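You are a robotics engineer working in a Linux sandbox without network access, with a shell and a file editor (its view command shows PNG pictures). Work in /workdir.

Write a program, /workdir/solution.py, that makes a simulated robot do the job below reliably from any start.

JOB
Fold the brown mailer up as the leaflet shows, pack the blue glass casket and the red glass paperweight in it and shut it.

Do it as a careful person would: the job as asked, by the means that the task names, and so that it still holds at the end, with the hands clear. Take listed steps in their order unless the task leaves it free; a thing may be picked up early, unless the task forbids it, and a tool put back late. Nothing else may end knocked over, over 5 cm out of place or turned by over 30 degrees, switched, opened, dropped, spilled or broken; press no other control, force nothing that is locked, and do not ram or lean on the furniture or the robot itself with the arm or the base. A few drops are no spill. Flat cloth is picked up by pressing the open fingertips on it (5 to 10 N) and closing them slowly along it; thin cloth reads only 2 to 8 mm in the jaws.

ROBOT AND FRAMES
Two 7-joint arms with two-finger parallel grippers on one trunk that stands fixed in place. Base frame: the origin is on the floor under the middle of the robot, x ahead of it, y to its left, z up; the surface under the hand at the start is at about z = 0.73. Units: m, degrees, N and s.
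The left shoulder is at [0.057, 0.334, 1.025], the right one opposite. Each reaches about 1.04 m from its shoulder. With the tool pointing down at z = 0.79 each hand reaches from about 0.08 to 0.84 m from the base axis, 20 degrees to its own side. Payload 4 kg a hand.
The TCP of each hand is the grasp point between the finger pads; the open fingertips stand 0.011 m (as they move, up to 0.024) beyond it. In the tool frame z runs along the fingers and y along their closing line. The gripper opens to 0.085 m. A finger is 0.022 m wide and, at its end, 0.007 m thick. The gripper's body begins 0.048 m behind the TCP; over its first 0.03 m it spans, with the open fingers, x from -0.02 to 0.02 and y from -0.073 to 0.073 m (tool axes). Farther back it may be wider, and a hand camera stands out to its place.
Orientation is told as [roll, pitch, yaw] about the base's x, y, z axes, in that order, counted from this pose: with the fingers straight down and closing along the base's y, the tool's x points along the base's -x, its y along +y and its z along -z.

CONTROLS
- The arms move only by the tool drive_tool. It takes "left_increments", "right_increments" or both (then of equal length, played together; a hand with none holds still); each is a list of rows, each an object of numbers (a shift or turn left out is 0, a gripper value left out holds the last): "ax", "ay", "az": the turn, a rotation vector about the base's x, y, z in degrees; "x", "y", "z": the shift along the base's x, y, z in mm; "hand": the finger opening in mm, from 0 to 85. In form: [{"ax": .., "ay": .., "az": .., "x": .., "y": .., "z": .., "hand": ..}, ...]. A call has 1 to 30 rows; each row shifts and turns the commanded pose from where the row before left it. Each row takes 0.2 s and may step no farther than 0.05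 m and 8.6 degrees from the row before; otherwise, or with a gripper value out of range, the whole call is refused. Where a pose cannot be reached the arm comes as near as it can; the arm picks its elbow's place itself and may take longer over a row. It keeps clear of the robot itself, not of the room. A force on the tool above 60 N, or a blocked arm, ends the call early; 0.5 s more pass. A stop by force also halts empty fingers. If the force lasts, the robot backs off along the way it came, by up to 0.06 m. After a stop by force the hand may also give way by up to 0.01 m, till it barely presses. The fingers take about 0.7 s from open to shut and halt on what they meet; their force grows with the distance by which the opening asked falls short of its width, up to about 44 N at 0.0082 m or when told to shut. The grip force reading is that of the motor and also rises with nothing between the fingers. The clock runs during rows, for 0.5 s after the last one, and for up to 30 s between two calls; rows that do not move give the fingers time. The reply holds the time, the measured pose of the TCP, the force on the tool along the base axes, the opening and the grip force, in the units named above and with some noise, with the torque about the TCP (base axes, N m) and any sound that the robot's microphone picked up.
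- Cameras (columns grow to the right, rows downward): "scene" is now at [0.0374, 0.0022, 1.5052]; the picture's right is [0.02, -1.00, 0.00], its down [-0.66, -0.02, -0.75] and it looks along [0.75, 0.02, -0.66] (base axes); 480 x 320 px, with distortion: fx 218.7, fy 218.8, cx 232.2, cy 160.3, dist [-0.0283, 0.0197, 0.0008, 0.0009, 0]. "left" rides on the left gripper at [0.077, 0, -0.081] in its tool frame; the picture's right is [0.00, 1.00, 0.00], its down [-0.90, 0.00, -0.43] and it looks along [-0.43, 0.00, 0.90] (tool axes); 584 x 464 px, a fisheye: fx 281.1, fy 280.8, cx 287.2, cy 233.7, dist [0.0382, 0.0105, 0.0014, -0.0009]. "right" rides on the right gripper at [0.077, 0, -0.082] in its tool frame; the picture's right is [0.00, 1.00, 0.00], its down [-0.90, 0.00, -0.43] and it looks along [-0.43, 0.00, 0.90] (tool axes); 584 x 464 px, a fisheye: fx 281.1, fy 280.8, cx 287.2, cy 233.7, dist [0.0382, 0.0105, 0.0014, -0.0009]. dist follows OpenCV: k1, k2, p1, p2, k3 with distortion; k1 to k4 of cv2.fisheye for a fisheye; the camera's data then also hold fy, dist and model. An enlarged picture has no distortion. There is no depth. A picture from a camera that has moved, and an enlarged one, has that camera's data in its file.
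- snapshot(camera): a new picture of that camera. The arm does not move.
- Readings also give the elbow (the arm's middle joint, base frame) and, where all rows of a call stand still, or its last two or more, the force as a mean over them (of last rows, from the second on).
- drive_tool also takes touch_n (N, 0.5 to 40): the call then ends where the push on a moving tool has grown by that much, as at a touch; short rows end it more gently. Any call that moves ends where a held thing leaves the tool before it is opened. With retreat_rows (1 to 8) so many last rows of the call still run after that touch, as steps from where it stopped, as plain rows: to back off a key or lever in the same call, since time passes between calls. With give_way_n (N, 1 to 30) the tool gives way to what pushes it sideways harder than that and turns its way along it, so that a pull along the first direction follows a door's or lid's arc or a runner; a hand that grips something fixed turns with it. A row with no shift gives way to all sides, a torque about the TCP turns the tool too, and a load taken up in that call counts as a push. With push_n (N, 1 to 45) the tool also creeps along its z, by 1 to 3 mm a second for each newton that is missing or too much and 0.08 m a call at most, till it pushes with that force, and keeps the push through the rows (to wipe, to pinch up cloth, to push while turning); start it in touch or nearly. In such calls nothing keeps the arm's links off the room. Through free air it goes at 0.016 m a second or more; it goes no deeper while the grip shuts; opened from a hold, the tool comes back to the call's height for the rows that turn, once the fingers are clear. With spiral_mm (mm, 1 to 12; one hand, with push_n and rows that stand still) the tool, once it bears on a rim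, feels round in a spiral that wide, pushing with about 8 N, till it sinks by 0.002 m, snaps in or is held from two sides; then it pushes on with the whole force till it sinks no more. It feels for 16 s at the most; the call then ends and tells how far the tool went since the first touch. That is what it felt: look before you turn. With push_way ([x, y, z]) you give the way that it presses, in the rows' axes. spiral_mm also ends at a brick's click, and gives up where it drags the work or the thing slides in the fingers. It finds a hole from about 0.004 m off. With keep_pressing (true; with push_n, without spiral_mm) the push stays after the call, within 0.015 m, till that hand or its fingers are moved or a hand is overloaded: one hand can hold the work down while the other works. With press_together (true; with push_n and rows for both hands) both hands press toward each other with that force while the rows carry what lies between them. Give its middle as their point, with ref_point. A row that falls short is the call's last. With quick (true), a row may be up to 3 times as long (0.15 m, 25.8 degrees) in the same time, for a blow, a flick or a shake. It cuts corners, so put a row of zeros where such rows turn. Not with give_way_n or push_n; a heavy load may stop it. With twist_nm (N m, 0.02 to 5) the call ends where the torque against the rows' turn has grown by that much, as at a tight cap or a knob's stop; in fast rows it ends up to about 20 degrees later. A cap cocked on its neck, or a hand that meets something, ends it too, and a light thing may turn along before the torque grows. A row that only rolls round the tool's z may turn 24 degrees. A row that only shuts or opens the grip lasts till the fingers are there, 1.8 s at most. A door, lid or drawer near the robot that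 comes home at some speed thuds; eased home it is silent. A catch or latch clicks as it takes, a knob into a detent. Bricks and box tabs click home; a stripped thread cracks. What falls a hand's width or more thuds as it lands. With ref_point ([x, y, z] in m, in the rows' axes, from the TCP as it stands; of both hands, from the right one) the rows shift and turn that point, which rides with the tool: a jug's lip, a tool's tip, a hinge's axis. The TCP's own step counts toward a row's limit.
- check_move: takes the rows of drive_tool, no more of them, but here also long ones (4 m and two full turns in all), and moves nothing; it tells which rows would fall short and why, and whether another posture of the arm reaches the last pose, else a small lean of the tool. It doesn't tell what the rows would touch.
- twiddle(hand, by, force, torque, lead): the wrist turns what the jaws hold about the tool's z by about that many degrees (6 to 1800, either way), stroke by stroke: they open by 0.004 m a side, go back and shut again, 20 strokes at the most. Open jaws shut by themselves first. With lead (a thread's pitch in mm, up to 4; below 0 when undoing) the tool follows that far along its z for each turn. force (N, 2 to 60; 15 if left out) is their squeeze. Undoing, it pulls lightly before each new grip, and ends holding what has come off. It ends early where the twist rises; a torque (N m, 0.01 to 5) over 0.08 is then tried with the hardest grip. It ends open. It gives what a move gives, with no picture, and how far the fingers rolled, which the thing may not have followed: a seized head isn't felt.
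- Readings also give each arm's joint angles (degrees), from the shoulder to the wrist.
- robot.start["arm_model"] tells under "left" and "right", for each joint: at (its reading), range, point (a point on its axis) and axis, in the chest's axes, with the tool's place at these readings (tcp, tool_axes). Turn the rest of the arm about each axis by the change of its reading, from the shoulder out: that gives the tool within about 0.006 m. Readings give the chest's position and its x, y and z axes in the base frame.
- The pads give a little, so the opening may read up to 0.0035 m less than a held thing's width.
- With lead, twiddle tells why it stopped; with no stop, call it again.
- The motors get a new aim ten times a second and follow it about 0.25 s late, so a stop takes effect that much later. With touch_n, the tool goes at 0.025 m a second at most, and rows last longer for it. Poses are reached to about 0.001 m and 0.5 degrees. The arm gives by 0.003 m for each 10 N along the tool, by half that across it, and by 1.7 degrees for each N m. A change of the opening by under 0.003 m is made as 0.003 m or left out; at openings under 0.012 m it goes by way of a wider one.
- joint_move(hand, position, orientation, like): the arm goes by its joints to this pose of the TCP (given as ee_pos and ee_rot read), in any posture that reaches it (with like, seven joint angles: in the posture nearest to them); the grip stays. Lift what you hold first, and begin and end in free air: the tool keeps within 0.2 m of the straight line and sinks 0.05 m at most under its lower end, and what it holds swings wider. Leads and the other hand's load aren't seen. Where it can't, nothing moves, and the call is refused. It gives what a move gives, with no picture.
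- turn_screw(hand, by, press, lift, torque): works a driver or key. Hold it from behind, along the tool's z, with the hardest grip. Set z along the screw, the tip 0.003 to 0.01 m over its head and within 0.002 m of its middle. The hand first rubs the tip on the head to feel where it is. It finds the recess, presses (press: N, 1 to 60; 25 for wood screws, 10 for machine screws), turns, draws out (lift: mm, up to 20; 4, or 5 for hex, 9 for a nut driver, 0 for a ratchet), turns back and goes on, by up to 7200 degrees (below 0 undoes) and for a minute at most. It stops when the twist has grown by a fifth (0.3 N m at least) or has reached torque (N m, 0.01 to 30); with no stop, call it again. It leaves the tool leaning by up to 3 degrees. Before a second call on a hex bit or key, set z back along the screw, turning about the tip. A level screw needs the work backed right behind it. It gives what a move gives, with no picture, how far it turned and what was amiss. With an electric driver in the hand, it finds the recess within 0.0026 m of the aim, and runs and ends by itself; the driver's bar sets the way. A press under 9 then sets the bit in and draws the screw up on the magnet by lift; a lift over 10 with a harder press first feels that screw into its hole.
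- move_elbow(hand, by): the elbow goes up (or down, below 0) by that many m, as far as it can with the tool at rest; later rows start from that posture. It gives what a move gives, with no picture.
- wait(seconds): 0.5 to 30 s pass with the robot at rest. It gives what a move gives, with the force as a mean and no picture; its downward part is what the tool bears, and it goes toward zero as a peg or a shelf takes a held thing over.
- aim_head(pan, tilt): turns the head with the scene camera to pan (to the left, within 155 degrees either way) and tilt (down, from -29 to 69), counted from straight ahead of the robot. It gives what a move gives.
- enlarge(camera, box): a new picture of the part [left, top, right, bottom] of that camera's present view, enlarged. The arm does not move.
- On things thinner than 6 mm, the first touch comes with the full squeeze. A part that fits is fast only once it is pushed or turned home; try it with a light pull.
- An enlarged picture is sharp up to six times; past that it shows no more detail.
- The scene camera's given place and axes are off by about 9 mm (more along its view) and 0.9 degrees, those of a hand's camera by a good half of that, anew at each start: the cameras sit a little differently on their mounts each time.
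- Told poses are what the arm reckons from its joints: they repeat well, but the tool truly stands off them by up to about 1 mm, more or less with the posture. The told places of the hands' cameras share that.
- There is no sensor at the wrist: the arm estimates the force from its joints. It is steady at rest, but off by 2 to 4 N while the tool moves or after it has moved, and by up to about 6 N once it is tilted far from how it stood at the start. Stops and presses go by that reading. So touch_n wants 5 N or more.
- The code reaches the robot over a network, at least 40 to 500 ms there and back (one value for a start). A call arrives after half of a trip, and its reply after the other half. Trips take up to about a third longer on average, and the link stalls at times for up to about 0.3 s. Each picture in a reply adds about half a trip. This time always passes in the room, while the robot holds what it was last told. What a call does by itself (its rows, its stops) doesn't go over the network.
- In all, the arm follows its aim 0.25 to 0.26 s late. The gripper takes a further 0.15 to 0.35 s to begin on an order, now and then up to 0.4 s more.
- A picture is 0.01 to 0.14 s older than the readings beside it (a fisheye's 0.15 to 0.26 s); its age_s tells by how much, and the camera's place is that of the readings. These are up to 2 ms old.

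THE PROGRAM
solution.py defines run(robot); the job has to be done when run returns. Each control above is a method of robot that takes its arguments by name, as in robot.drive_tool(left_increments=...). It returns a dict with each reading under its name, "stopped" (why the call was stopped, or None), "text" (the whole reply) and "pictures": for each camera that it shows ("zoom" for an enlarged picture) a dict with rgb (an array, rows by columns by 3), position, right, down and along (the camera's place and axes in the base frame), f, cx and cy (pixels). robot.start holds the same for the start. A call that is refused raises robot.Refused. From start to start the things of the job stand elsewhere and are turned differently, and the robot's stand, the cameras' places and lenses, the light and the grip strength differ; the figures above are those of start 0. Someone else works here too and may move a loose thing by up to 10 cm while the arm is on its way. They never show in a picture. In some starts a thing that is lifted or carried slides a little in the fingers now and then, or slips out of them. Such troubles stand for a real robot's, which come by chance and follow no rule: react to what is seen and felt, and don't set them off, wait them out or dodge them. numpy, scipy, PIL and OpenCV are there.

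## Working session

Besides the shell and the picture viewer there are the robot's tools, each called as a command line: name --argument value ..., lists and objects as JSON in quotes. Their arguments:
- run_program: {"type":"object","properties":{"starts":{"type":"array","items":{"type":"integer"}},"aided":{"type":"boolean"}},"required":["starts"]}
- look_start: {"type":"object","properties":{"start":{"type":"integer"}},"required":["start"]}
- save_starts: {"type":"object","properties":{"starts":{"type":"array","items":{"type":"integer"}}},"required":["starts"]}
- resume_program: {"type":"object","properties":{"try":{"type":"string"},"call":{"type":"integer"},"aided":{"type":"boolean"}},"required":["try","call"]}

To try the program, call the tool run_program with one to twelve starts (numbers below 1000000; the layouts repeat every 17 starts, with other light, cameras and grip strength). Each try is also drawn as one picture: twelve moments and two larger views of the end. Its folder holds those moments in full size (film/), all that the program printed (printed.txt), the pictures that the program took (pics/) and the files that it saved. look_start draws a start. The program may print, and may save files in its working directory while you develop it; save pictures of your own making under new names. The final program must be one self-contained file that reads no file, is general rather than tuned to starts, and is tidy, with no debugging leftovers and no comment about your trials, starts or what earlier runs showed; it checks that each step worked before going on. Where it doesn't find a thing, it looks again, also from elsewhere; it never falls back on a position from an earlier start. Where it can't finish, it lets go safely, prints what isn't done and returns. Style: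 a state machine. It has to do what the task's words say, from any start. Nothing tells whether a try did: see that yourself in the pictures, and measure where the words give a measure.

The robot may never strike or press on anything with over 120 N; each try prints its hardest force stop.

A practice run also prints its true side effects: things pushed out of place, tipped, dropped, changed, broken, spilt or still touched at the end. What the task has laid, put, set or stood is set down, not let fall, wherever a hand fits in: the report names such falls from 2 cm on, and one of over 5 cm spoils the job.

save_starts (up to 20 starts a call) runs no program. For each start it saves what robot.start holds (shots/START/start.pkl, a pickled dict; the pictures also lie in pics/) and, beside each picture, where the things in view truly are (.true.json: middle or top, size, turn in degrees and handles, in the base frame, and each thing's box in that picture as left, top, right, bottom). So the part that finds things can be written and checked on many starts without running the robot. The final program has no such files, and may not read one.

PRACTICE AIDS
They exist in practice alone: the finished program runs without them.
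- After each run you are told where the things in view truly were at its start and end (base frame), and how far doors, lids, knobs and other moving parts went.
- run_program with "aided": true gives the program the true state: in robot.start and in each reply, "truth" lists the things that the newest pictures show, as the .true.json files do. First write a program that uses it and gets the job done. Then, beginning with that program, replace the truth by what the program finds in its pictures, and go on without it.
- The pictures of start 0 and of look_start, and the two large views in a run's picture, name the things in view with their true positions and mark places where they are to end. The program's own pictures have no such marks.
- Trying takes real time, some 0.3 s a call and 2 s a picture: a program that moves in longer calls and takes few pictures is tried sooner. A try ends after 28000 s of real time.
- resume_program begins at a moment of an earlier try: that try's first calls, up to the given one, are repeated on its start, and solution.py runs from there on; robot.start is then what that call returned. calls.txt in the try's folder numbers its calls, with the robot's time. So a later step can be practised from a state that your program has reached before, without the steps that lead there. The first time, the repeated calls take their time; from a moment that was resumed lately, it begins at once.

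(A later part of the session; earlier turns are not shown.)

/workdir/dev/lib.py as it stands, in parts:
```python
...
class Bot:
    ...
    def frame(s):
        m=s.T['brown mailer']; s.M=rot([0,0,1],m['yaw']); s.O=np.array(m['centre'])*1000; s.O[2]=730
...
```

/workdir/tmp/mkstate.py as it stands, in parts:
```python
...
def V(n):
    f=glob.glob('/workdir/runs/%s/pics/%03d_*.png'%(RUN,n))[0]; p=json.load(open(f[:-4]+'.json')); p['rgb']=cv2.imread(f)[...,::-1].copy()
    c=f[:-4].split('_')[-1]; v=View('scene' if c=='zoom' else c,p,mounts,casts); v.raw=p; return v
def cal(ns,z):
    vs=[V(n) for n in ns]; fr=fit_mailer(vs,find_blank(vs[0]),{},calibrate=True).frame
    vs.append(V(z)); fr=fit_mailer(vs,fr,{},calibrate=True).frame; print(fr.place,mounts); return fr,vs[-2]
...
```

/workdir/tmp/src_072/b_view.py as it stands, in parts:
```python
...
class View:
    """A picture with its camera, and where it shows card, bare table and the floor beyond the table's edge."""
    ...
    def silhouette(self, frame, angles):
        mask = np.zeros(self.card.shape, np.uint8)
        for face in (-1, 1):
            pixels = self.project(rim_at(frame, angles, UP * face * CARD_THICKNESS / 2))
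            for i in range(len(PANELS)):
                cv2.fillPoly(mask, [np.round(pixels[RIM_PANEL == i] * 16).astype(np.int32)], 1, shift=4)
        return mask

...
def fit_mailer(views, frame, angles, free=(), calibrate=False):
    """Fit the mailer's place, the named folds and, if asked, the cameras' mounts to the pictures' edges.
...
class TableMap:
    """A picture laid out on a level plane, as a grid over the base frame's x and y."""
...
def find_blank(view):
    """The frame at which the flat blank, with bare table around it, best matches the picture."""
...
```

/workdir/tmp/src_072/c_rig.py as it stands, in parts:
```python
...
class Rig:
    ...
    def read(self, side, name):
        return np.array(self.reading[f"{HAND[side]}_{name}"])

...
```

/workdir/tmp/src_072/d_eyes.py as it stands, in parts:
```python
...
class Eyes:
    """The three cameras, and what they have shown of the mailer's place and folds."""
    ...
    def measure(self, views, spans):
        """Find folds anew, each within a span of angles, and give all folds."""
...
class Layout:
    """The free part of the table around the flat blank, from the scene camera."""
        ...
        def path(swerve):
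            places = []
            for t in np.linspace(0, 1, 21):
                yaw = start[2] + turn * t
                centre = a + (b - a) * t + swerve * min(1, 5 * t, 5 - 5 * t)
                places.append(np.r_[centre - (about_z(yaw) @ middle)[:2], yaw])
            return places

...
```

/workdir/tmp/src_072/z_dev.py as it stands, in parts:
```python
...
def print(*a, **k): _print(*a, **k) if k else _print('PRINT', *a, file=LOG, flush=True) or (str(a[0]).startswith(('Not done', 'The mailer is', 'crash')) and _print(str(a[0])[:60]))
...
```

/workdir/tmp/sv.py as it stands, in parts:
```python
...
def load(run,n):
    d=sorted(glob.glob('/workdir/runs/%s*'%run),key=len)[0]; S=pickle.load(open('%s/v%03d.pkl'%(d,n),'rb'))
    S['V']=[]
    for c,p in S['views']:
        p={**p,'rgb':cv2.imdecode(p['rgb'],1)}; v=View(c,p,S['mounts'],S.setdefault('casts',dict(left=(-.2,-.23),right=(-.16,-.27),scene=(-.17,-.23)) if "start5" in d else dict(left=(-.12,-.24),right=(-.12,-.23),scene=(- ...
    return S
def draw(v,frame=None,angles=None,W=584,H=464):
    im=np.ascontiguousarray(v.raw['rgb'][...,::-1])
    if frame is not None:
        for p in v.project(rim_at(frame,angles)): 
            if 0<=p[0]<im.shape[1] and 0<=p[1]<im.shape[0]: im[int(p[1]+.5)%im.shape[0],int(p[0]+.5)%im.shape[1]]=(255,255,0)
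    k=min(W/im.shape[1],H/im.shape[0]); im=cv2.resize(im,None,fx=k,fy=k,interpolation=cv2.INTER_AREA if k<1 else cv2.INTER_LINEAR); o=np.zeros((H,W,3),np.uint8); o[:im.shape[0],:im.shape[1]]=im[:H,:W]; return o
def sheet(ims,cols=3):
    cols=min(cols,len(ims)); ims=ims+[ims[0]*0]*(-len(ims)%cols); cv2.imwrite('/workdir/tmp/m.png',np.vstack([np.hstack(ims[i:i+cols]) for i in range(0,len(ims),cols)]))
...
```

```bash
cd /workdir && sed -n 305,327p src/f_job.py; cat tmp/pp.py tmp/map.py tmp/mkstate.py tmp/st115.py; ls runs/074_start134/pics | grep png | tail -40 | tr '\n' ' '
```

```text
    def fold_ears(self, side):
        rig = self.rig
        self.hold_inside(-side, (-side * 2, 0))
        for end in (BACK, FRONT):
            start = behind_ear(side, end, -22).moved(0, end * 16, 0)
            outside = start.swung(-side * 16 if end == BACK else 0)
            self.approach(side, outside.moved(side * 55, 0, 70))
            rig.move(side, [outside.moved(side * 45, 0, 15), start, behind_ear(side, end, -15)], 30)
            rig.move(side, [behind_ear(side, end, angle) for angle in range(0, 151, 15)], 10)
            rig.wait(4)
            clear = behind_ear(side, end, 90).moved(side * 18, 0, 0)
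            rig.move(side, [behind_ear(side, end, angle) for angle in (135, 120, 105, 90)]
                     + [clear, clear.moved(side * 75, 0, 20)], 25)
            self.eyes.angles.update({ear(side, end): 85, WALL[end]: 80})
        self.step_aside(side)
        self.unhold()

    def check_ears(self, side):
        ears = [ear(side, end) for end in WALL]
        angles = self.inspect({**dict.fromkeys(ears, (-19, 85)), "front": (64, 96), "back": (64, 96)})
        require(min(angles[name] for name in ears) > 78 - 9 * self.repeats, "an ear still stands out")

    def side_bends(self, side):
import sys,glob,cv2,numpy as np
run=sys.argv[1]; ims=[]
for n in sys.argv[2:]:
    f=glob.glob(f'/workdir/runs/{run}/pics/%03d_*.png'%int(n))[0]
    im=cv2.imread(f); h,w=im.shape[:2]; s=min(520/w,420/h)
    im=cv2.resize(im,None,fx=s,fy=s,interpolation=cv2.INTER_AREA)
    c=np.zeros((420,520,3),np.uint8); c[:im.shape[0],:im.shape[1]]=im
    cv2.putText(c,f.split('/')[-1],(4,16),0,.6,(0,255,255),2); ims.append(c)
while len(ims)%3: ims.append(np.zeros_like(ims[0]))
cv2.imwrite('/workdir/tmp/m.png',np.vstack([np.hstack(ims[i:i+3]) for i in range(0,len(ims),3)]))
import sys,glob,os
run=sys.argv[1]
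P=sorted(os.path.basename(f)[:-4] for f in glob.glob(f'/workdir/runs/{run}/pics/*.png') if not os.path.basename(f).startswith('000'))
C=[l.split() for l in open(f'/workdir/runs/{run}/calls.txt') if 'snapshot' in l or 'enlarge' in l]
print(len(P),len(C)); lo=int(sys.argv[2]); hi=int(sys.argv[3])
print('; '.join(f'{p}=c{c[0]}@{c[1]}' for p,c in zip(P,C) if lo<=int(p[:3])<=hi))
# builds dev resume states from the pictures of a final run
import json,sys,glob
exec(open('/workdir/tmp/sv.py').read().split("if __name__")[0])
exec(open('/workdir/src/e_poses.py').read())
mounts={c:np.zeros(6) for c in ('scene','left','right')}; casts={}
def V(n):
    f=glob.glob('/workdir/runs/%s/pics/%03d_*.png'%(RUN,n))[0]; p=json.load(open(f[:-4]+'.json')); p['rgb']=cv2.imread(f)[...,::-1].copy()
    c=f[:-4].split('_')[-1]; v=View('scene' if c=='zoom' else c,p,mounts,casts); v.raw=p; return v
def cal(ns,z):
    vs=[V(n) for n in ns]; fr=fit_mailer(vs,find_blank(vs[0]),{},calibrate=True).frame
    vs.append(V(z)); fr=fit_mailer(vs,fr,{},calibrate=True).frame; print(fr.place,mounts); return fr,vs[-2]
def save(name,state,calls,fr,angles,wide,L,start,asked={-1:0.,1:0.},holder=None,braced={}):
    S=pickle.load(open('/workdir/shots/%d/start.pkl'%start,'rb'))
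    pickle.dump(dict(state=state,mounts=mounts,casts=casts,angles=angles,place=fr.place,asked=asked,holder=holder,braced=braced,clicks=0,layout=dict(edge=L.edge,goal=L.goal,room=L.room.astype(np.float16)),wide=wide.raw,model={k:S[k] for k in('arm_model','chest axes','chest position')},calls=calls),open('/workdir/tmp/'+name,'wb'))
exec(open('/workdir/tmp/mkstate.py').read()); RUN='068_start115'
V(6); f0,w0=cal([10,15,20,25,29,34,37],38); L=Layout(w0,f0); print(L.goal,L.edge)
fr,w=cal([59,64,69,74,78,83,85],86)
class R: pass
rig=R(); rig.frame=fr; E=Eyes(rig); E.mounts=mounts; E.casts=casts; E.overview=lambda: w
E.angles={'front':87,'back':87,'wingL':2,**{e+' ear'+x:85 for e in('front','back') for x in 'LR'}}
print(E.measure([V(368),V(370)],{'front':(64,96),'back':(64,96)}),rig.frame.place)
save('s115_324.pkl','lift the right side',324,rig.frame,dict(E.angles),w,L,115)
ims=[draw(V(n),rig.frame,E.angles) for n in (368,370)]
for ns,a in (([374,375],{}),([381,382],{}),([392,393],side_folds(1,49,11,23)),([398,399],{}),([405,406],side_folds(1,52,53,24)),([411,412],{})):
    E.angles.update(a); vs=[V(n) for n in ns]
    if a: E.measure(vs,{'outerR':(0,92),'topR':(-20,120)})
    else: E.settle(vs)
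    print(ns,rig.frame.place,{k:round(v) for k,v in E.angles.items() if k in('back','outerR','topR')})
    if ns[0]==405: save('s115_358.pkl','roll the right side in',358,rig.frame,dict(E.angles),w,L,115,holder=-1,braced={-1:np.zeros(3)})
ims+=[draw(v,rig.frame,E.angles) for v in vs]; sheet(ims,2)
258_scene.png 261_right.png 262_zoom.png 263_scene.png 269_left.png 270_zoom.png 278_left.png 279_zoom.png 293_left.png 295_zoom.png 304_right.png 305_zoom.png 306_scene.png 313_left.png 314_zoom.png 322_left.png 323_zoom.png 324_scene.png 337_left.png 340_zoom.png 348_right.png 349_zoom.png 350_scene.png 357_left.png 358_zoom.png 365_left.png 366_zoom.png 380_left.png 382_zoom.png 383_scene.png 391_right.png 392_zoom.png 393_scene.png 400_left.png 401_zoom.png 408_left.png 409_zoom.png 422_left.png 424_zoom.png 425_scene.png 
```

View /workdir/runs/074_start134/film.png

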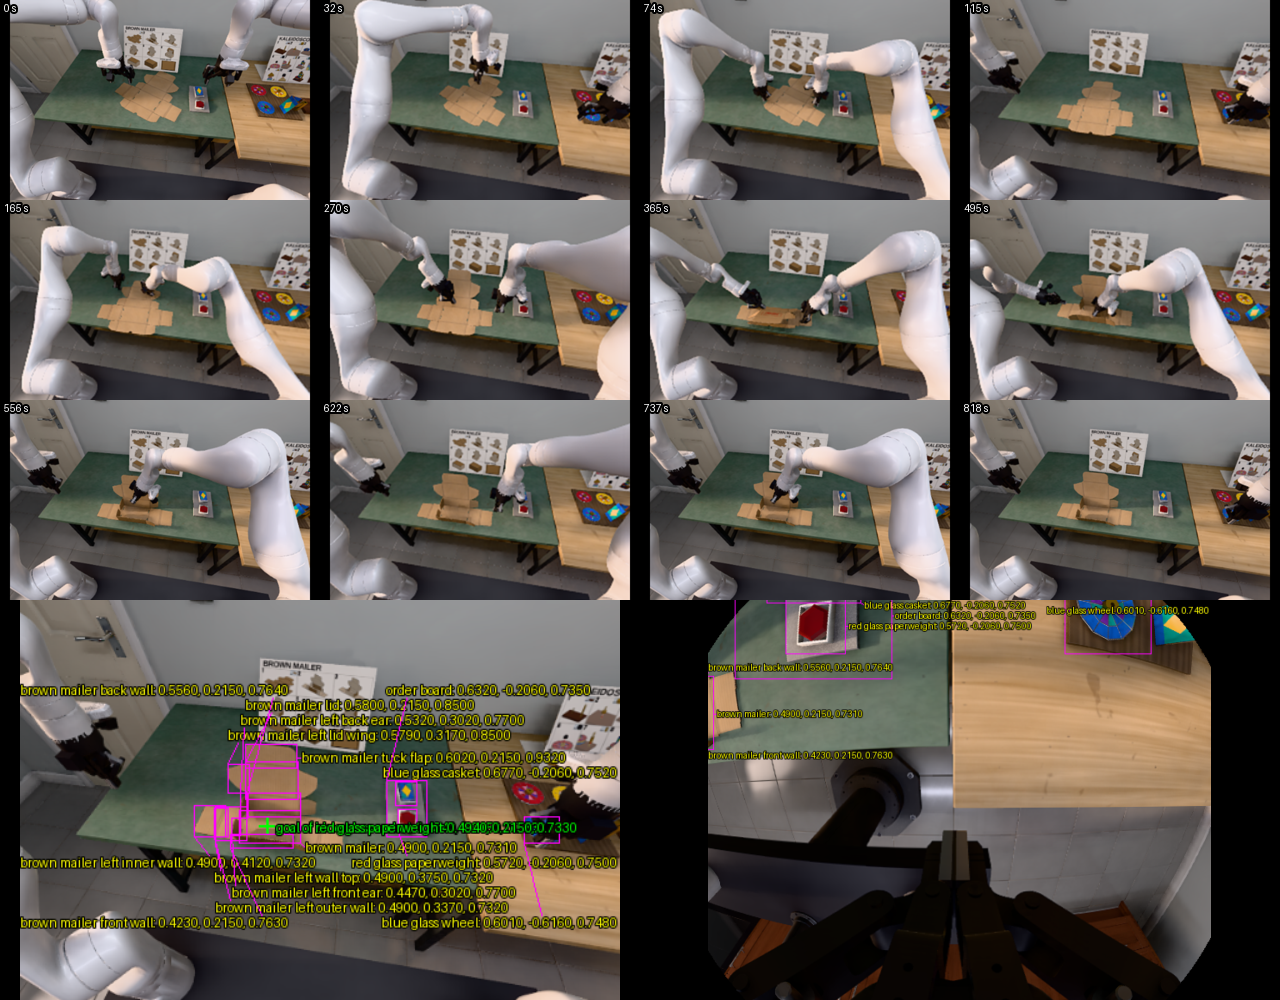

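```bash
cd /workdir && ls runs/074_start134/pics | grep png | head -40 | tr '\n' ' '; python3 tmp/pp.py 074_start134 293 295 337 340 380 382
```

```text
000_left.png 000_right.png 000_scene.png 006_scene.png 010_left.png 015_left.png 020_left.png 026_right.png 030_right.png 035_right.png 038_scene.png 039_zoom.png 044_left.png 046_right.png 047_zoom.png 057_zoom.png 061_left.png 066_left.png 071_left.png 076_right.png 080_right.png 085_right.png 087_scene.png 088_zoom.png 089_zoom.png 093_right.png 094_zoom.png 101_left.png 102_zoom.png 120_left.png 122_zoom.png 128_right.png 129_zoom.png 137_left.png 138_zoom.png 156_left.png 158_zoom.png 162_left.png 163_zoom.png 172_right.png 
```

View /workdir/tmp/m.png

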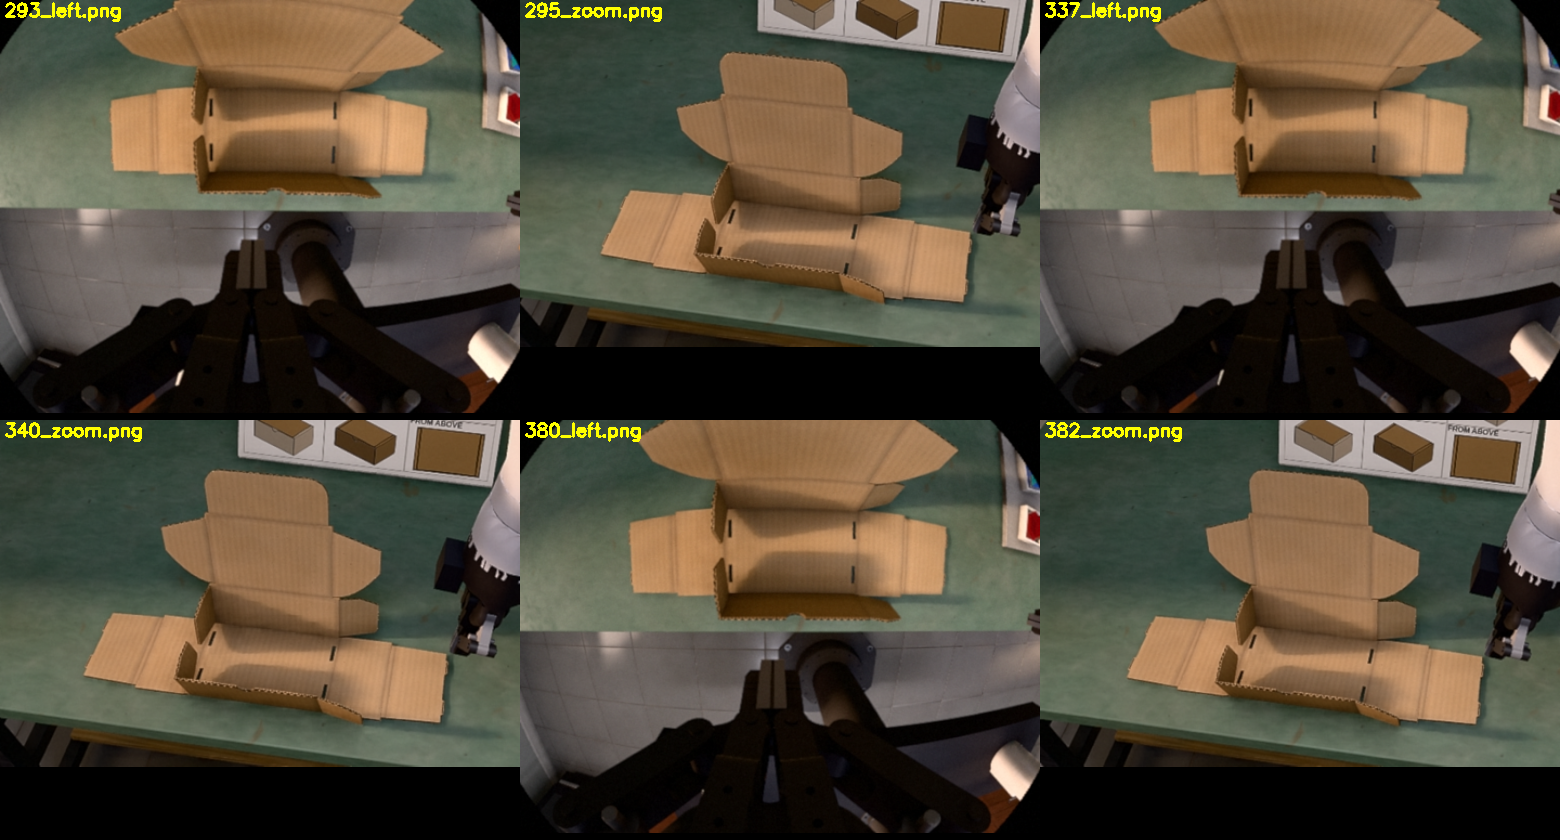

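```bash
cd /workdir && ls runs/074_start134/pics | grep png | sed -n 41,62p | tr '\n' ' '; cat > tmp/st134.py <<'E'
exec(open('/workdir/tmp/mkstate.py').read()); RUN='074_start134'
V(6); f0,w0=cal([10,15,20,26,30,35,38],39); L=Layout(w0,f0); print(L.goal,L.edge)
fr,w=cal([61,66,71,76,80,85,87],88); print(casts)
class R: pass
rig=R(); rig.frame=fr; E=Eyes(rig); E.mounts=mounts; E.casts=casts; E.overview=lambda: w
A0={'front':80,'back':80,'wingL':2,**{e+' ear'+x:85 if x=='L' else -13 for e in('front','back') for x in 'LR'}}
ims=[]
for ns in ([293,295],[337,340],[380,382],[422,424]):
    E.angles=dict(A0); vs=[V(n) for n in ns]
    a=E.measure(vs,{'front earL':(-19,85),'back earL':(-19,85),'front':(64,96),'back':(64,96)})
    print(ns,rig.frame.place,{k:round(v) for k,v in a.items()}, fit_mailer(vs,rig.frame,a)[2:])
    if len(ims)<4: ims+=[draw(v,rig.frame,a) for v in vs]
vs=[V(293),V(295)]
for v in vs:
    im=np.zeros(v.card.shape+(3,),np.uint8); im[v.card]=(0,120,255); im[v.ground]=(0,160,0); v.raw={'rgb':im[...,::-1]}; ims.append(draw(v))
sheet(ims,2)
E
python3 tmp/st134.py
```

```text
173_zoom.png 188_left.png 192_left.png 194_zoom.png 195_scene.png 198_right.png 199_zoom.png 200_scene.png 206_left.png 207_zoom.png 215_left.png 216_zoom.png 217_scene.png 221_left.png 222_zoom.png 223_scene.png 234_left.png 236_zoom.png 237_scene.png 241_left.png 242_zoom.png 255_left.png [ 583.3  131.8 -114.5] {'scene': array([-2.4, -0.6, -5.7, -0.2,  0.6,  0.5]), 'left': array([-2.5, -2.1, -1.9, -0.3,  0.1,  0.4]), 'right': array([ 0.3, -4.5, -9.7, -0.7,  0.2,  0.1])}
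[470 210 -87] 380.0
[481.3 208.9 -89.3] {'scene': array([ 16. , -20.2,  -7. ,  -1.2,  -0.3,   0.5]), 'left': array([-1.7, -2.9, -3.8, -0.3,  0. ,  0.1]), 'right': array([ 2.5, -3.3, -9.2, -0.5,  0. , -0.1])}
{'scene': array([-0.2, -0.1], dtype=float32), 'left': array([-0.3, -0.2], dtype=float32), 'right': array([-0.2, -0.1], dtype=float32)}
[293, 295] [486.8 214.7 -90.5] {'front': 81, 'back': 84, 'wingL': 2, 'front earL': 5, 'front earR': -13, 'back earL': 85, 'back earR': -13} (286, 0.7988826815642458)
[337, 340] [486.9 214.9 -90.5] {'front': 75, 'back': 80, 'wingL': 2, 'front earL': -8, 'front earR': -13, 'back earL': 87, 'back earR': -13} (275, 0.792507204610951)
[380, 382] [487.7 215.5 -90.6] {'front': 72, 'back': 77, 'wingL': 2, 'front earL': -3, 'front earR': -13, 'back earL': 86, 'back earR': -13} (245, 0.7802547770700637)
[422, 424] [488.8 216.6 -90.6] {'front': 71, 'back': 76, 'wingL': 2, 'front earL': -3, 'front earR': -13, 'back earL': 86, 'back earR': -13} (234, 0.8181818181818182)
```

View /workdir/tmp/m.png

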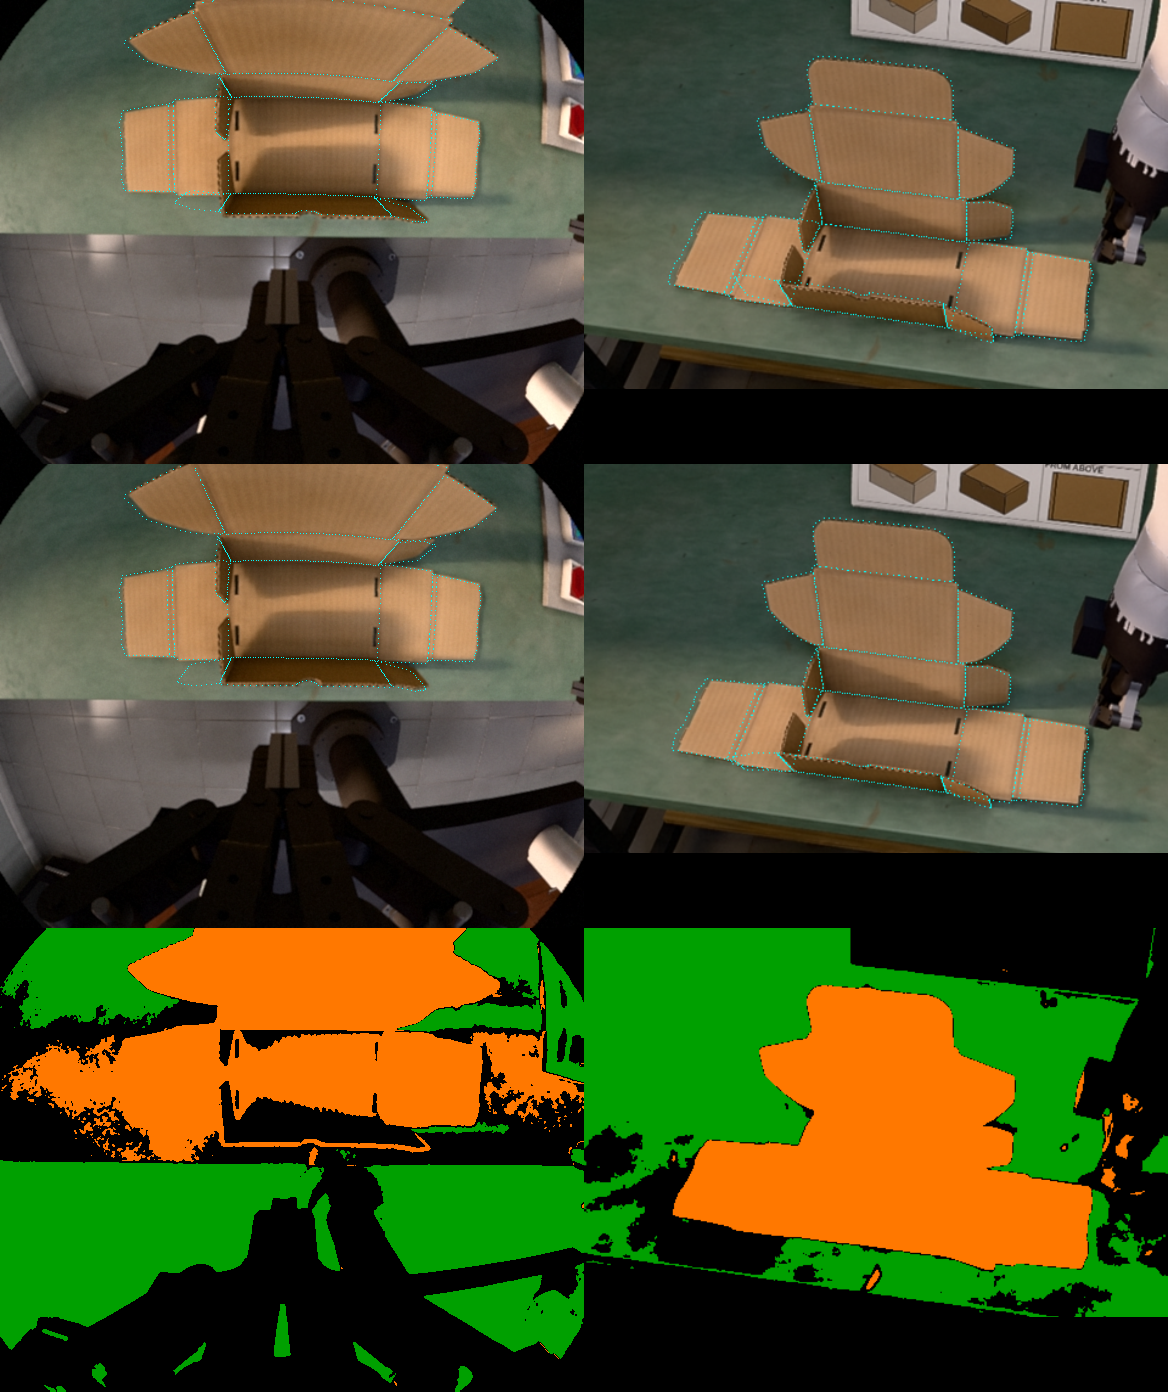

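```bash
cd /workdir && nproc; free -g | head -2; ls runs | wc -l; ls runs | grep -E "^0(5[0-9]|6[0-9]|7[0-9])" | tr '\n' ' '; ls shots | tr '\n' ' '
```

```text
2
               total        used        free      shared  buff/cache   available
Mem:               3           0           3           0           0           3
168
```

```bash
cd /workdir && cat > tmp/col134.py <<'E'
exec(open('/workdir/tmp/mkstate.py').read()); RUN='074_start134'
V(6); f0,w0=cal([10,15,20,26,30,35,38],39); print(casts)
np.set_printoptions(precision=2)
ims=[]
for n in (293,295,61,66,76,87):
    v=V(n)
    for ch,lo,hi in ((v.red,-.2,.9),(v.blue,-.6,.3)):
        im=cv2.applyColorMap(np.uint8(np.clip((ch-lo)/(hi-lo),0,1)*255),cv2.COLORMAP_TURBO); im[~v.lit]=0
        im=cv2.resize(im,(400,300)); ims.append(im)
    ims.append(cv2.resize(v.raw['rgb'][...,::-1],(400,300)))
rows=[np.hstack(ims[i:i+3]) for i in range(0,18,3)]
bar=cv2.applyColorMap(np.tile(np.linspace(0,255,1200).astype(np.uint8),(20,1)),cv2.COLORMAP_TURBO)
for k in range(12): cv2.putText(bar,'%.1f'%(-.2+k*.1),(int(k*1200/11)-(25 if k==11 else 0),14),0,.45,(255,255,255),1)
cv2.imwrite('tmp/m.png',np.vstack([bar]+rows[:4]))
E
python3 tmp/col134.py
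```

```text
[ 583.3  131.8 -114.5] {'scene': array([-2.4, -0.6, -5.7, -0.2,  0.6,  0.5]), 'left': array([-2.5, -2.1, -1.9, -0.3,  0.1,  0.4]), 'right': array([ 0.3, -4.5, -9.7, -0.7,  0.2,  0.1])}
{'scene': array([-0.2, -0.1], dtype=float32), 'left': array([-0.3, -0.2], dtype=float32), 'right': array([-0.2, -0.1], dtype=float32)}
```

View /workdir/tmp/m.png

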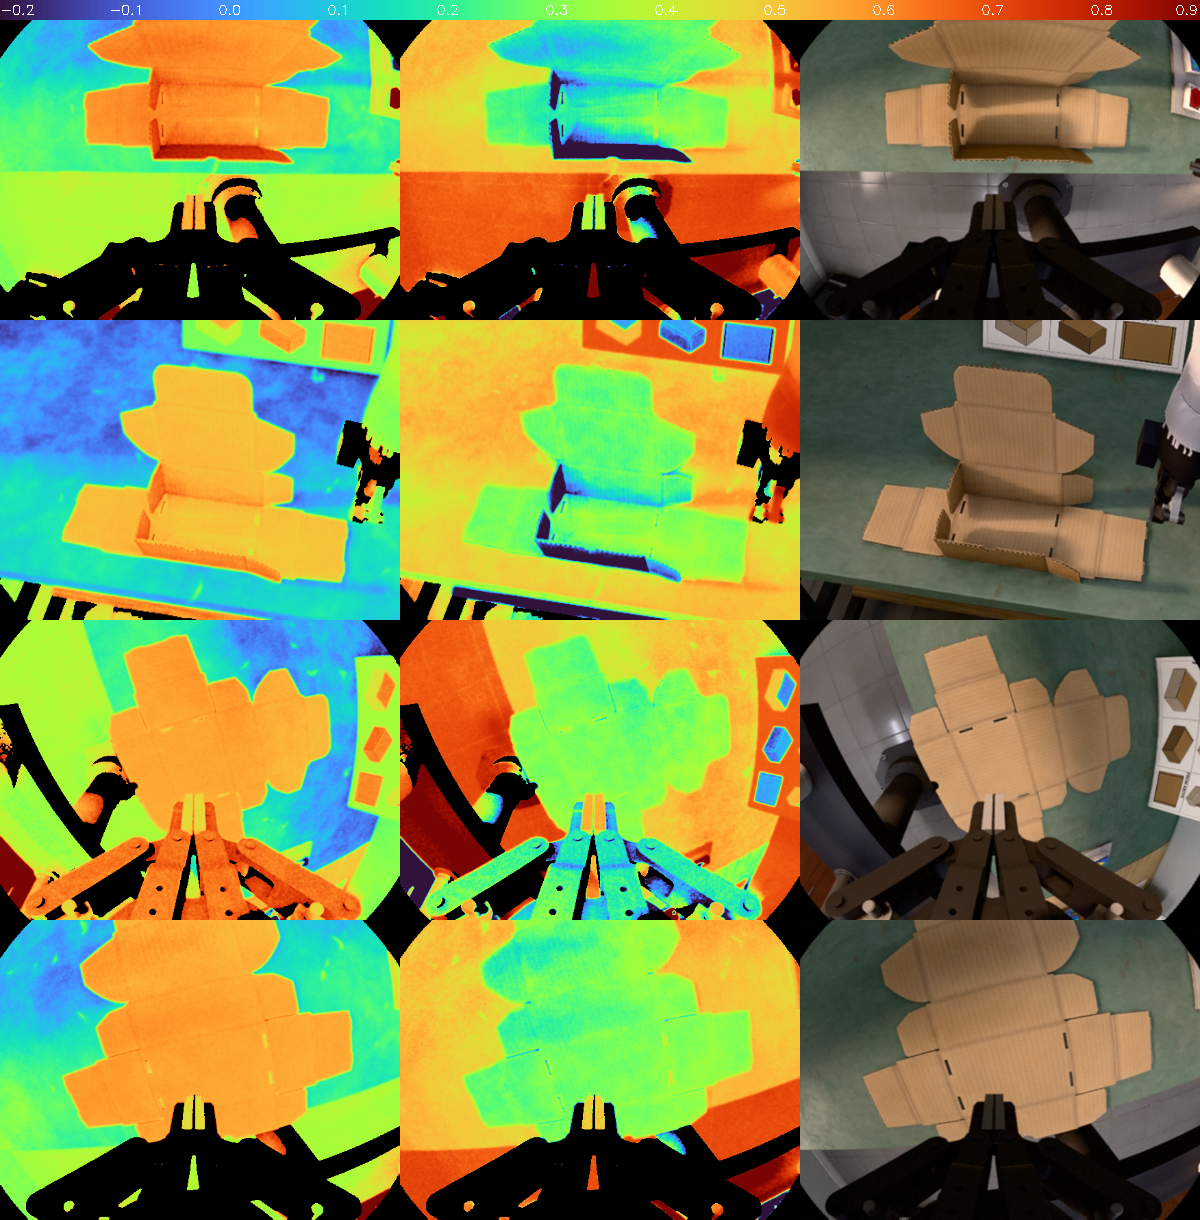

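```bash
cd /workdir && cat > tmp/colstat.py <<'E'
import json,sys,glob,os
exec(open('/workdir/tmp/sv.py').read().split("if __name__")[0])
np.set_printoptions(precision=2,suppress=True,linewidth=220)
runs={}
for d in sorted(glob.glob('/workdir/runs/0[5-7]*_start*')):
    if os.path.exists(d+'/calls.txt') and len(glob.glob(d+'/pics/*_zoom.png'))>10 and glob.glob(d+'/pics/00[3-9]_scene.png'): runs[int(d.split('start')[-1])]=d
out={}
for s,d in sorted(runs.items()):
    mounts={c:np.zeros(6) for c in ('scene','left','right')}; casts={}
    F=[f for f in sorted(glob.glob(d+'/pics/*.png')) if not os.path.basename(f).startswith('000')]
    def V(f):
        p=json.load(open(f[:-4]+'.json')); p['rgb']=cv2.imread(f)[...,::-1].copy()
        c=f[:-4].split('_')[-1]; v=View('scene' if c=='zoom' else c,p,mounts,casts); v.raw=p; return v
    z=[i for i,f in enumerate(F) if 'zoom' in f][0]
    try:
        w=V(F[z-8]); vs=[V(f) for f in F[z-7:z]]
        fr=fit_mailer(vs,find_blank(vs[0]) or find_blank(w),{},calibrate=True).frame
    except Exception as e: print(s,'ERR',e); continue
    vs.append(V(F[z])); row={}
    for cam in ('scene','left','right'):
        C,T=[],[]
        for v in vs:
            if v.camera!=cam: continue
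            m=v.silhouette(fr,{}); inn=(cv2.erode(m,np.ones((9,9)))>0)&v.lit
            if cam!='scene': inn[230:]=False
            pl=TableMap(v,4,corner=(fr.place[0]-60,-100),size=(280,600)); px=pl.pixels.reshape(-1,2)
            ok=(px[:,0]>0)&(px[:,0]<m.shape[1]-1)&(px[:,1]>0)&(px[:,1]<(230 if cam!='scene' else m.shape[0]-1)); px=px[ok].astype(int)
            k=(cv2.dilate(m,np.ones((13,13)))==0)[px[:,1],px[:,0]]&v.lit[px[:,1],px[:,0]]; px=px[k]
            C.append(np.c_[v.red[inn],v.blue[inn]]); T.append(np.c_[v.red[px[:,1],px[:,0]],v.blue[px[:,1],px[:,0]]])
        C,T=np.concatenate(C),np.concatenate(T); c=np.median(C,0)
        row[cam]=dict(cast=casts[cam],card=c,cr=np.percentile(C[:,0]-c[0],[2,98]),cb=np.percentile(C[:,1]-c[1],[2,98]),tr=np.percentile(T[:,0]-c[0],[2,50,90]),tb=np.percentile(T[:,1]-c[1],[3,50,90]))
    out[s]=dict(dir=d,row=row,place=fr.place)
pickle.dump(out,open('/workdir/tmp/colstat.pkl','wb'))
for cam in ('scene','left','right'):
    print(cam,len(out))
    for k in ('cast','card','cr','cb','tr','tb'):
        A=np.array([o['row'][cam][k] for o in out.values()]); print('  ',k,'min',A.min(0),'p10',np.percentile(A,10,axis=0),'med',np.median(A,0),'p90',np.percentile(A,90,axis=0),'max',A.max(0),'| 134',out[134]['row'][cam][k])
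E
time python3 tmp/colstat.py
```

```text
scene 81
   cast min [-0.29 -0.27] p10 [-0.25 -0.23] med [-0.2  -0.16] p90 [-0.13 -0.1 ] max [-0.05 -0.06] | 134 [-0.24 -0.15]
   card min [ 0.32 -0.16] p10 [ 0.37 -0.14] med [ 0.39 -0.13] p90 [ 0.43 -0.12] max [ 0.5  -0.09] | 134 [ 0.5  -0.15]
   cr min [-0.04  0.01] p10 [-0.02  0.01] med [-0.02  0.02] p90 [-0.01  0.02] max [-0.01  0.05] | 134 [-0.03  0.02]
   cb min [-0.05  0.02] p10 [-0.04  0.02] med [-0.03  0.03] p90 [-0.02  0.03] max [-0.02  0.04] | 134 [-0.03  0.04]
   tr min [-0.92 -0.47 -0.41] p10 [-0.54 -0.41 -0.37] med [-0.45 -0.38 -0.29] p90 [-0.41 -0.35 -0.17] max [-0.39 -0.31 -0.16] | 134 [-0.56 -0.47 -0.37]
   tb min [0.07 0.1  0.14] p10 [0.1  0.13 0.15] med [0.11 0.14 0.19] p90 [0.13 0.16 0.28] max [0.13 0.17 0.32] | 134 [0.11 0.17 0.19]
left 81
   cast min [-0.32 -0.25] p10 [-0.24 -0.22] med [-0.18 -0.16] p90 [-0.13 -0.1 ] max [-0.01 -0.04] | 134 [-0.3  -0.16]
   card min [ 0.33 -0.19] p10 [ 0.37 -0.17] med [ 0.39 -0.16] p90 [ 0.44 -0.14] max [ 0.57 -0.13] | 134 [ 0.57 -0.19]
   cr min [-0.06  0.02] p10 [-0.03  0.02] med [-0.02  0.03] p90 [-0.02  0.04] max [-0.01  0.06] | 134 [-0.03  0.02]
   cb min [-0.18  0.03] p10 [-0.14  0.03] med [-0.1   0.04] p90 [-0.07  0.05] max [-0.04  0.07] | 134 [-0.09  0.05]
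   tr min [-0.73 -0.47 -0.4 ] p10 [-0.56 -0.42 -0.36] med [-0.47 -0.39 -0.32] p90 [-0.43 -0.36 -0.18] max [-0.4  -0.34 -0.17] | 134 [-0.61 -0.47 -0.35]
   tb min [0.02 0.12 0.15] p10 [0.07 0.14 0.17] med [0.11 0.16 0.2 ] p90 [0.13 0.18 0.29] max [0.15 0.19 0.32] | 134 [0.13 0.17 0.2 ]
right 81
   cast min [-0.26 -0.31] p10 [-0.22 -0.22] med [-0.16 -0.16] p90 [-0.08 -0.1 ] max [-0.01 -0.06] | 134 [-0.2  -0.14]
   card min [ 0.3  -0.19] p10 [ 0.34 -0.17] med [ 0.37 -0.15] p90 [ 0.41 -0.14] max [ 0.45 -0.11] | 134 [ 0.45 -0.18]
   cr min [-0.11  0.01] p10 [-0.03  0.02] med [-0.02  0.03] p90 [-0.02  0.04] max [-0.01  0.05] | 134 [-0.03  0.03]
   cb min [-0.19  0.03] p10 [-0.12  0.03] med [-0.08  0.03] p90 [-0.05  0.05] max [-0.03  0.06] | 134 [-0.12  0.05]
   tr min [-0.61 -0.47 -0.41] p10 [-0.52 -0.42 -0.37] med [-0.45 -0.38 -0.32] p90 [-0.42 -0.35 -0.17] max [-0.38 -0.3  -0.14] | 134 [-0.61 -0.47 -0.32]
   tb min [-0.02  0.11  0.16] p10 [0.08 0.14 0.17] med [0.12 0.16 0.19] p90 [0.13 0.17 0.28] max [0.14 0.19 0.3 ] | 134 [0.14 0.19 0.22]
real	1m14.053s
user	1m54.816s
sys	0m0.461s
```

```bash
cd /workdir && python3 - <<'E'
import pickle,glob,numpy as np
o=pickle.load(open('tmp/colstat.pkl','rb'))
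rows=[]
for s,r in o.items():
    d=r['dir']; n=len(glob.glob(d+'/pics/*_scene.png')); z=len(glob.glob(d+'/pics/*_zoom.png'))
    if int(d.split('/')[-1][:3])>=60: rows.append((n,z,d.split('/')[-1],[round(float(r['row'][c]['card'][0]),2) for c in ('scene','left','right')],[round(float(r['row'][c]['tr'][1]),2) for c in ('scene','left','right')]))
for r in sorted(rows,reverse=True): print(*r)
E
```

```text
30 66 072_start114 [0.38, 0.39, 0.36] [-0.37, -0.37, -0.39]
30 65 072_start31 [0.41, 0.42, 0.4] [-0.4, -0.41, -0.4]
26 66 068_start113 [0.39, 0.38, 0.35] [-0.37, -0.38, -0.39]
25 69 060_start50 [0.41, 0.45, 0.4] [-0.41, -0.43, -0.43]
25 65 060_start34 [0.43, 0.41, 0.4] [-0.4, -0.42, -0.4]
24 67 060_start41 [0.44, 0.47, 0.42] [-0.44, -0.46, -0.44]
23 65 072_start116 [0.4, 0.41, 0.38] [-0.39, -0.41, -0.39]
23 65 068_start122 [0.41, 0.4, 0.4] [-0.38, -0.39, -0.38]
22 70 072_start42 [0.39, 0.39, 0.37] [-0.37, -0.39, -0.37]
22 65 060_start35 [0.4, 0.44, 0.38] [-0.36, -0.37, -0.37]
20 66 060_start39 [0.4, 0.4, 0.38] [-0.39, -0.4, -0.4]
20 64 068_start112 [0.38, 0.38, 0.35] [-0.38, -0.38, -0.39]
19 71 068_start118 [0.34, 0.37, 0.3] [-0.35, -0.36, -0.35]
19 65 072_start120 [0.43, 0.42, 0.4] [-0.4, -0.42, -0.43]
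19 64 060_start38 [0.36, 0.35, 0.35] [-0.33, -0.34, -0.34]
18 65 074_start128 [0.38, 0.38, 0.36] [-0.35, -0.35, -0.37]
18 65 060_start49 [0.39, 0.37, 0.36] [-0.4, -0.39, -0.39]
18 65 060_start36 [0.39, 0.37, 0.35] [-0.4, -0.39, -0.39]
17 66 060_start46 [0.44, 0.49, 0.39] [-0.43, -0.43, -0.41]
17 37 074_start134 [0.5, 0.57, 0.45] [-0.47, -0.47, -0.47]
16 67 060_start47 [0.39, 0.38, 0.35] [-0.39, -0.39, -0.38]
16 65 060_start37 [0.36, 0.36, 0.33] [-0.35, -0.36, -0.34]
15 67 068_start121 [0.4, 0.38, 0.38] [-0.41, -0.42, -0.41]
15 67 068_start119 [0.43, 0.4, 0.38] [-0.4, -0.41, -0.4]
15 65 062_start111 [0.4, 0.4, 0.37] [-0.36, -0.36, -0.38]
15 65 060_start40 [0.38, 0.37, 0.38] [-0.39, -0.38, -0.4]
13 68 074_start132 [0.41, 0.39, 0.38] [-0.38, -0.39, -0.39]
13 66 074_start130 [0.37, 0.4, 0.34] [-0.36, -0.35, -0.35]
13 65 072_start43 [0.38, 0.37, 0.35] [-0.35, -0.35, -0.37]
13 65 063_start110 [0.39, 0.38, 0.37] [-0.36, -0.38, -0.36]
13 65 062_start108 [0.37, 0.39, 0.34] [-0.38, -0.36, -0.36]
12 65 074_start127 [0.39, 0.38, 0.37] [-0.36, -0.38, -0.36]
12 65 074_start125 [0.41, 0.4, 0.4] [-0.41, -0.41, -0.42]
12 65 068_start117 [0.4, 0.38, 0.37] [-0.4, -0.39, -0.4]
12 65 062_start100 [0.39, 0.37, 0.36] [-0.39, -0.39, -0.38]
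11 67 074_start131 [0.43, 0.45, 0.43] [-0.42, -0.43, -0.44]
11 65 074_start126 [0.37, 0.41, 0.35] [-0.37, -0.37, -0.38]
11 64 068_start123 [0.4, 0.4, 0.38] [-0.36, -0.37, -0.37]
10 66 063_start63 [0.39, 0.42, 0.34] [-0.38, -0.37, -0.36]
10 65 074_start133 [0.37, 0.39, 0.34] [-0.36, -0.38, -0.37]
10 65 072_start115 [0.38, 0.37, 0.37] [-0.36, -0.38, -0.38]
10 65 063_start59 [0.4, 0.4, 0.37] [-0.36, -0.4, -0.37]
10 65 062_start109 [0.42, 0.43, 0.39] [-0.42, -0.42, -0.42]
10 65 062_start105 [0.33, 0.33, 0.31] [-0.31, -0.34, -0.3]
10 65 062_start103 [0.41, 0.4, 0.39] [-0.39, -0.39, -0.41]
10 64 063_start61 [0.43, 0.44, 0.41] [-0.42, -0.42, -0.42]
9 67 062_start102 [0.42, 0.4, 0.4] [-0.38, -0.4, -0.4]
9 64 062_start106 [0.39, 0.39, 0.35] [-0.36, -0.37, -0.36]
8 71 062_start101 [0.39, 0.39, 0.38] [-0.4, -0.41, -0.4]
8 68 072_start26 [0.37, 0.39, 0.36] [-0.34, -0.36, -0.37]
8 67 062_start104 [0.43, 0.41, 0.42] [-0.44, -0.46, -0.45]
8 64 074_start124 [0.32, 0.36, 0.31] [-0.34, -0.36, -0.34]
8 64 062_start107 [0.41, 0.42, 0.38] [-0.4, -0.41, -0.41]
7 69 074_start135 [0.4, 0.4, 0.38] [-0.41, -0.41, -0.41]
7 39 063_start65 [0.45, 0.5, 0.41] [-0.4, -0.4, -0.38]
6 64 074_start129 [0.39, 0.4, 0.37] [-0.39, -0.39, -0.4]
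```

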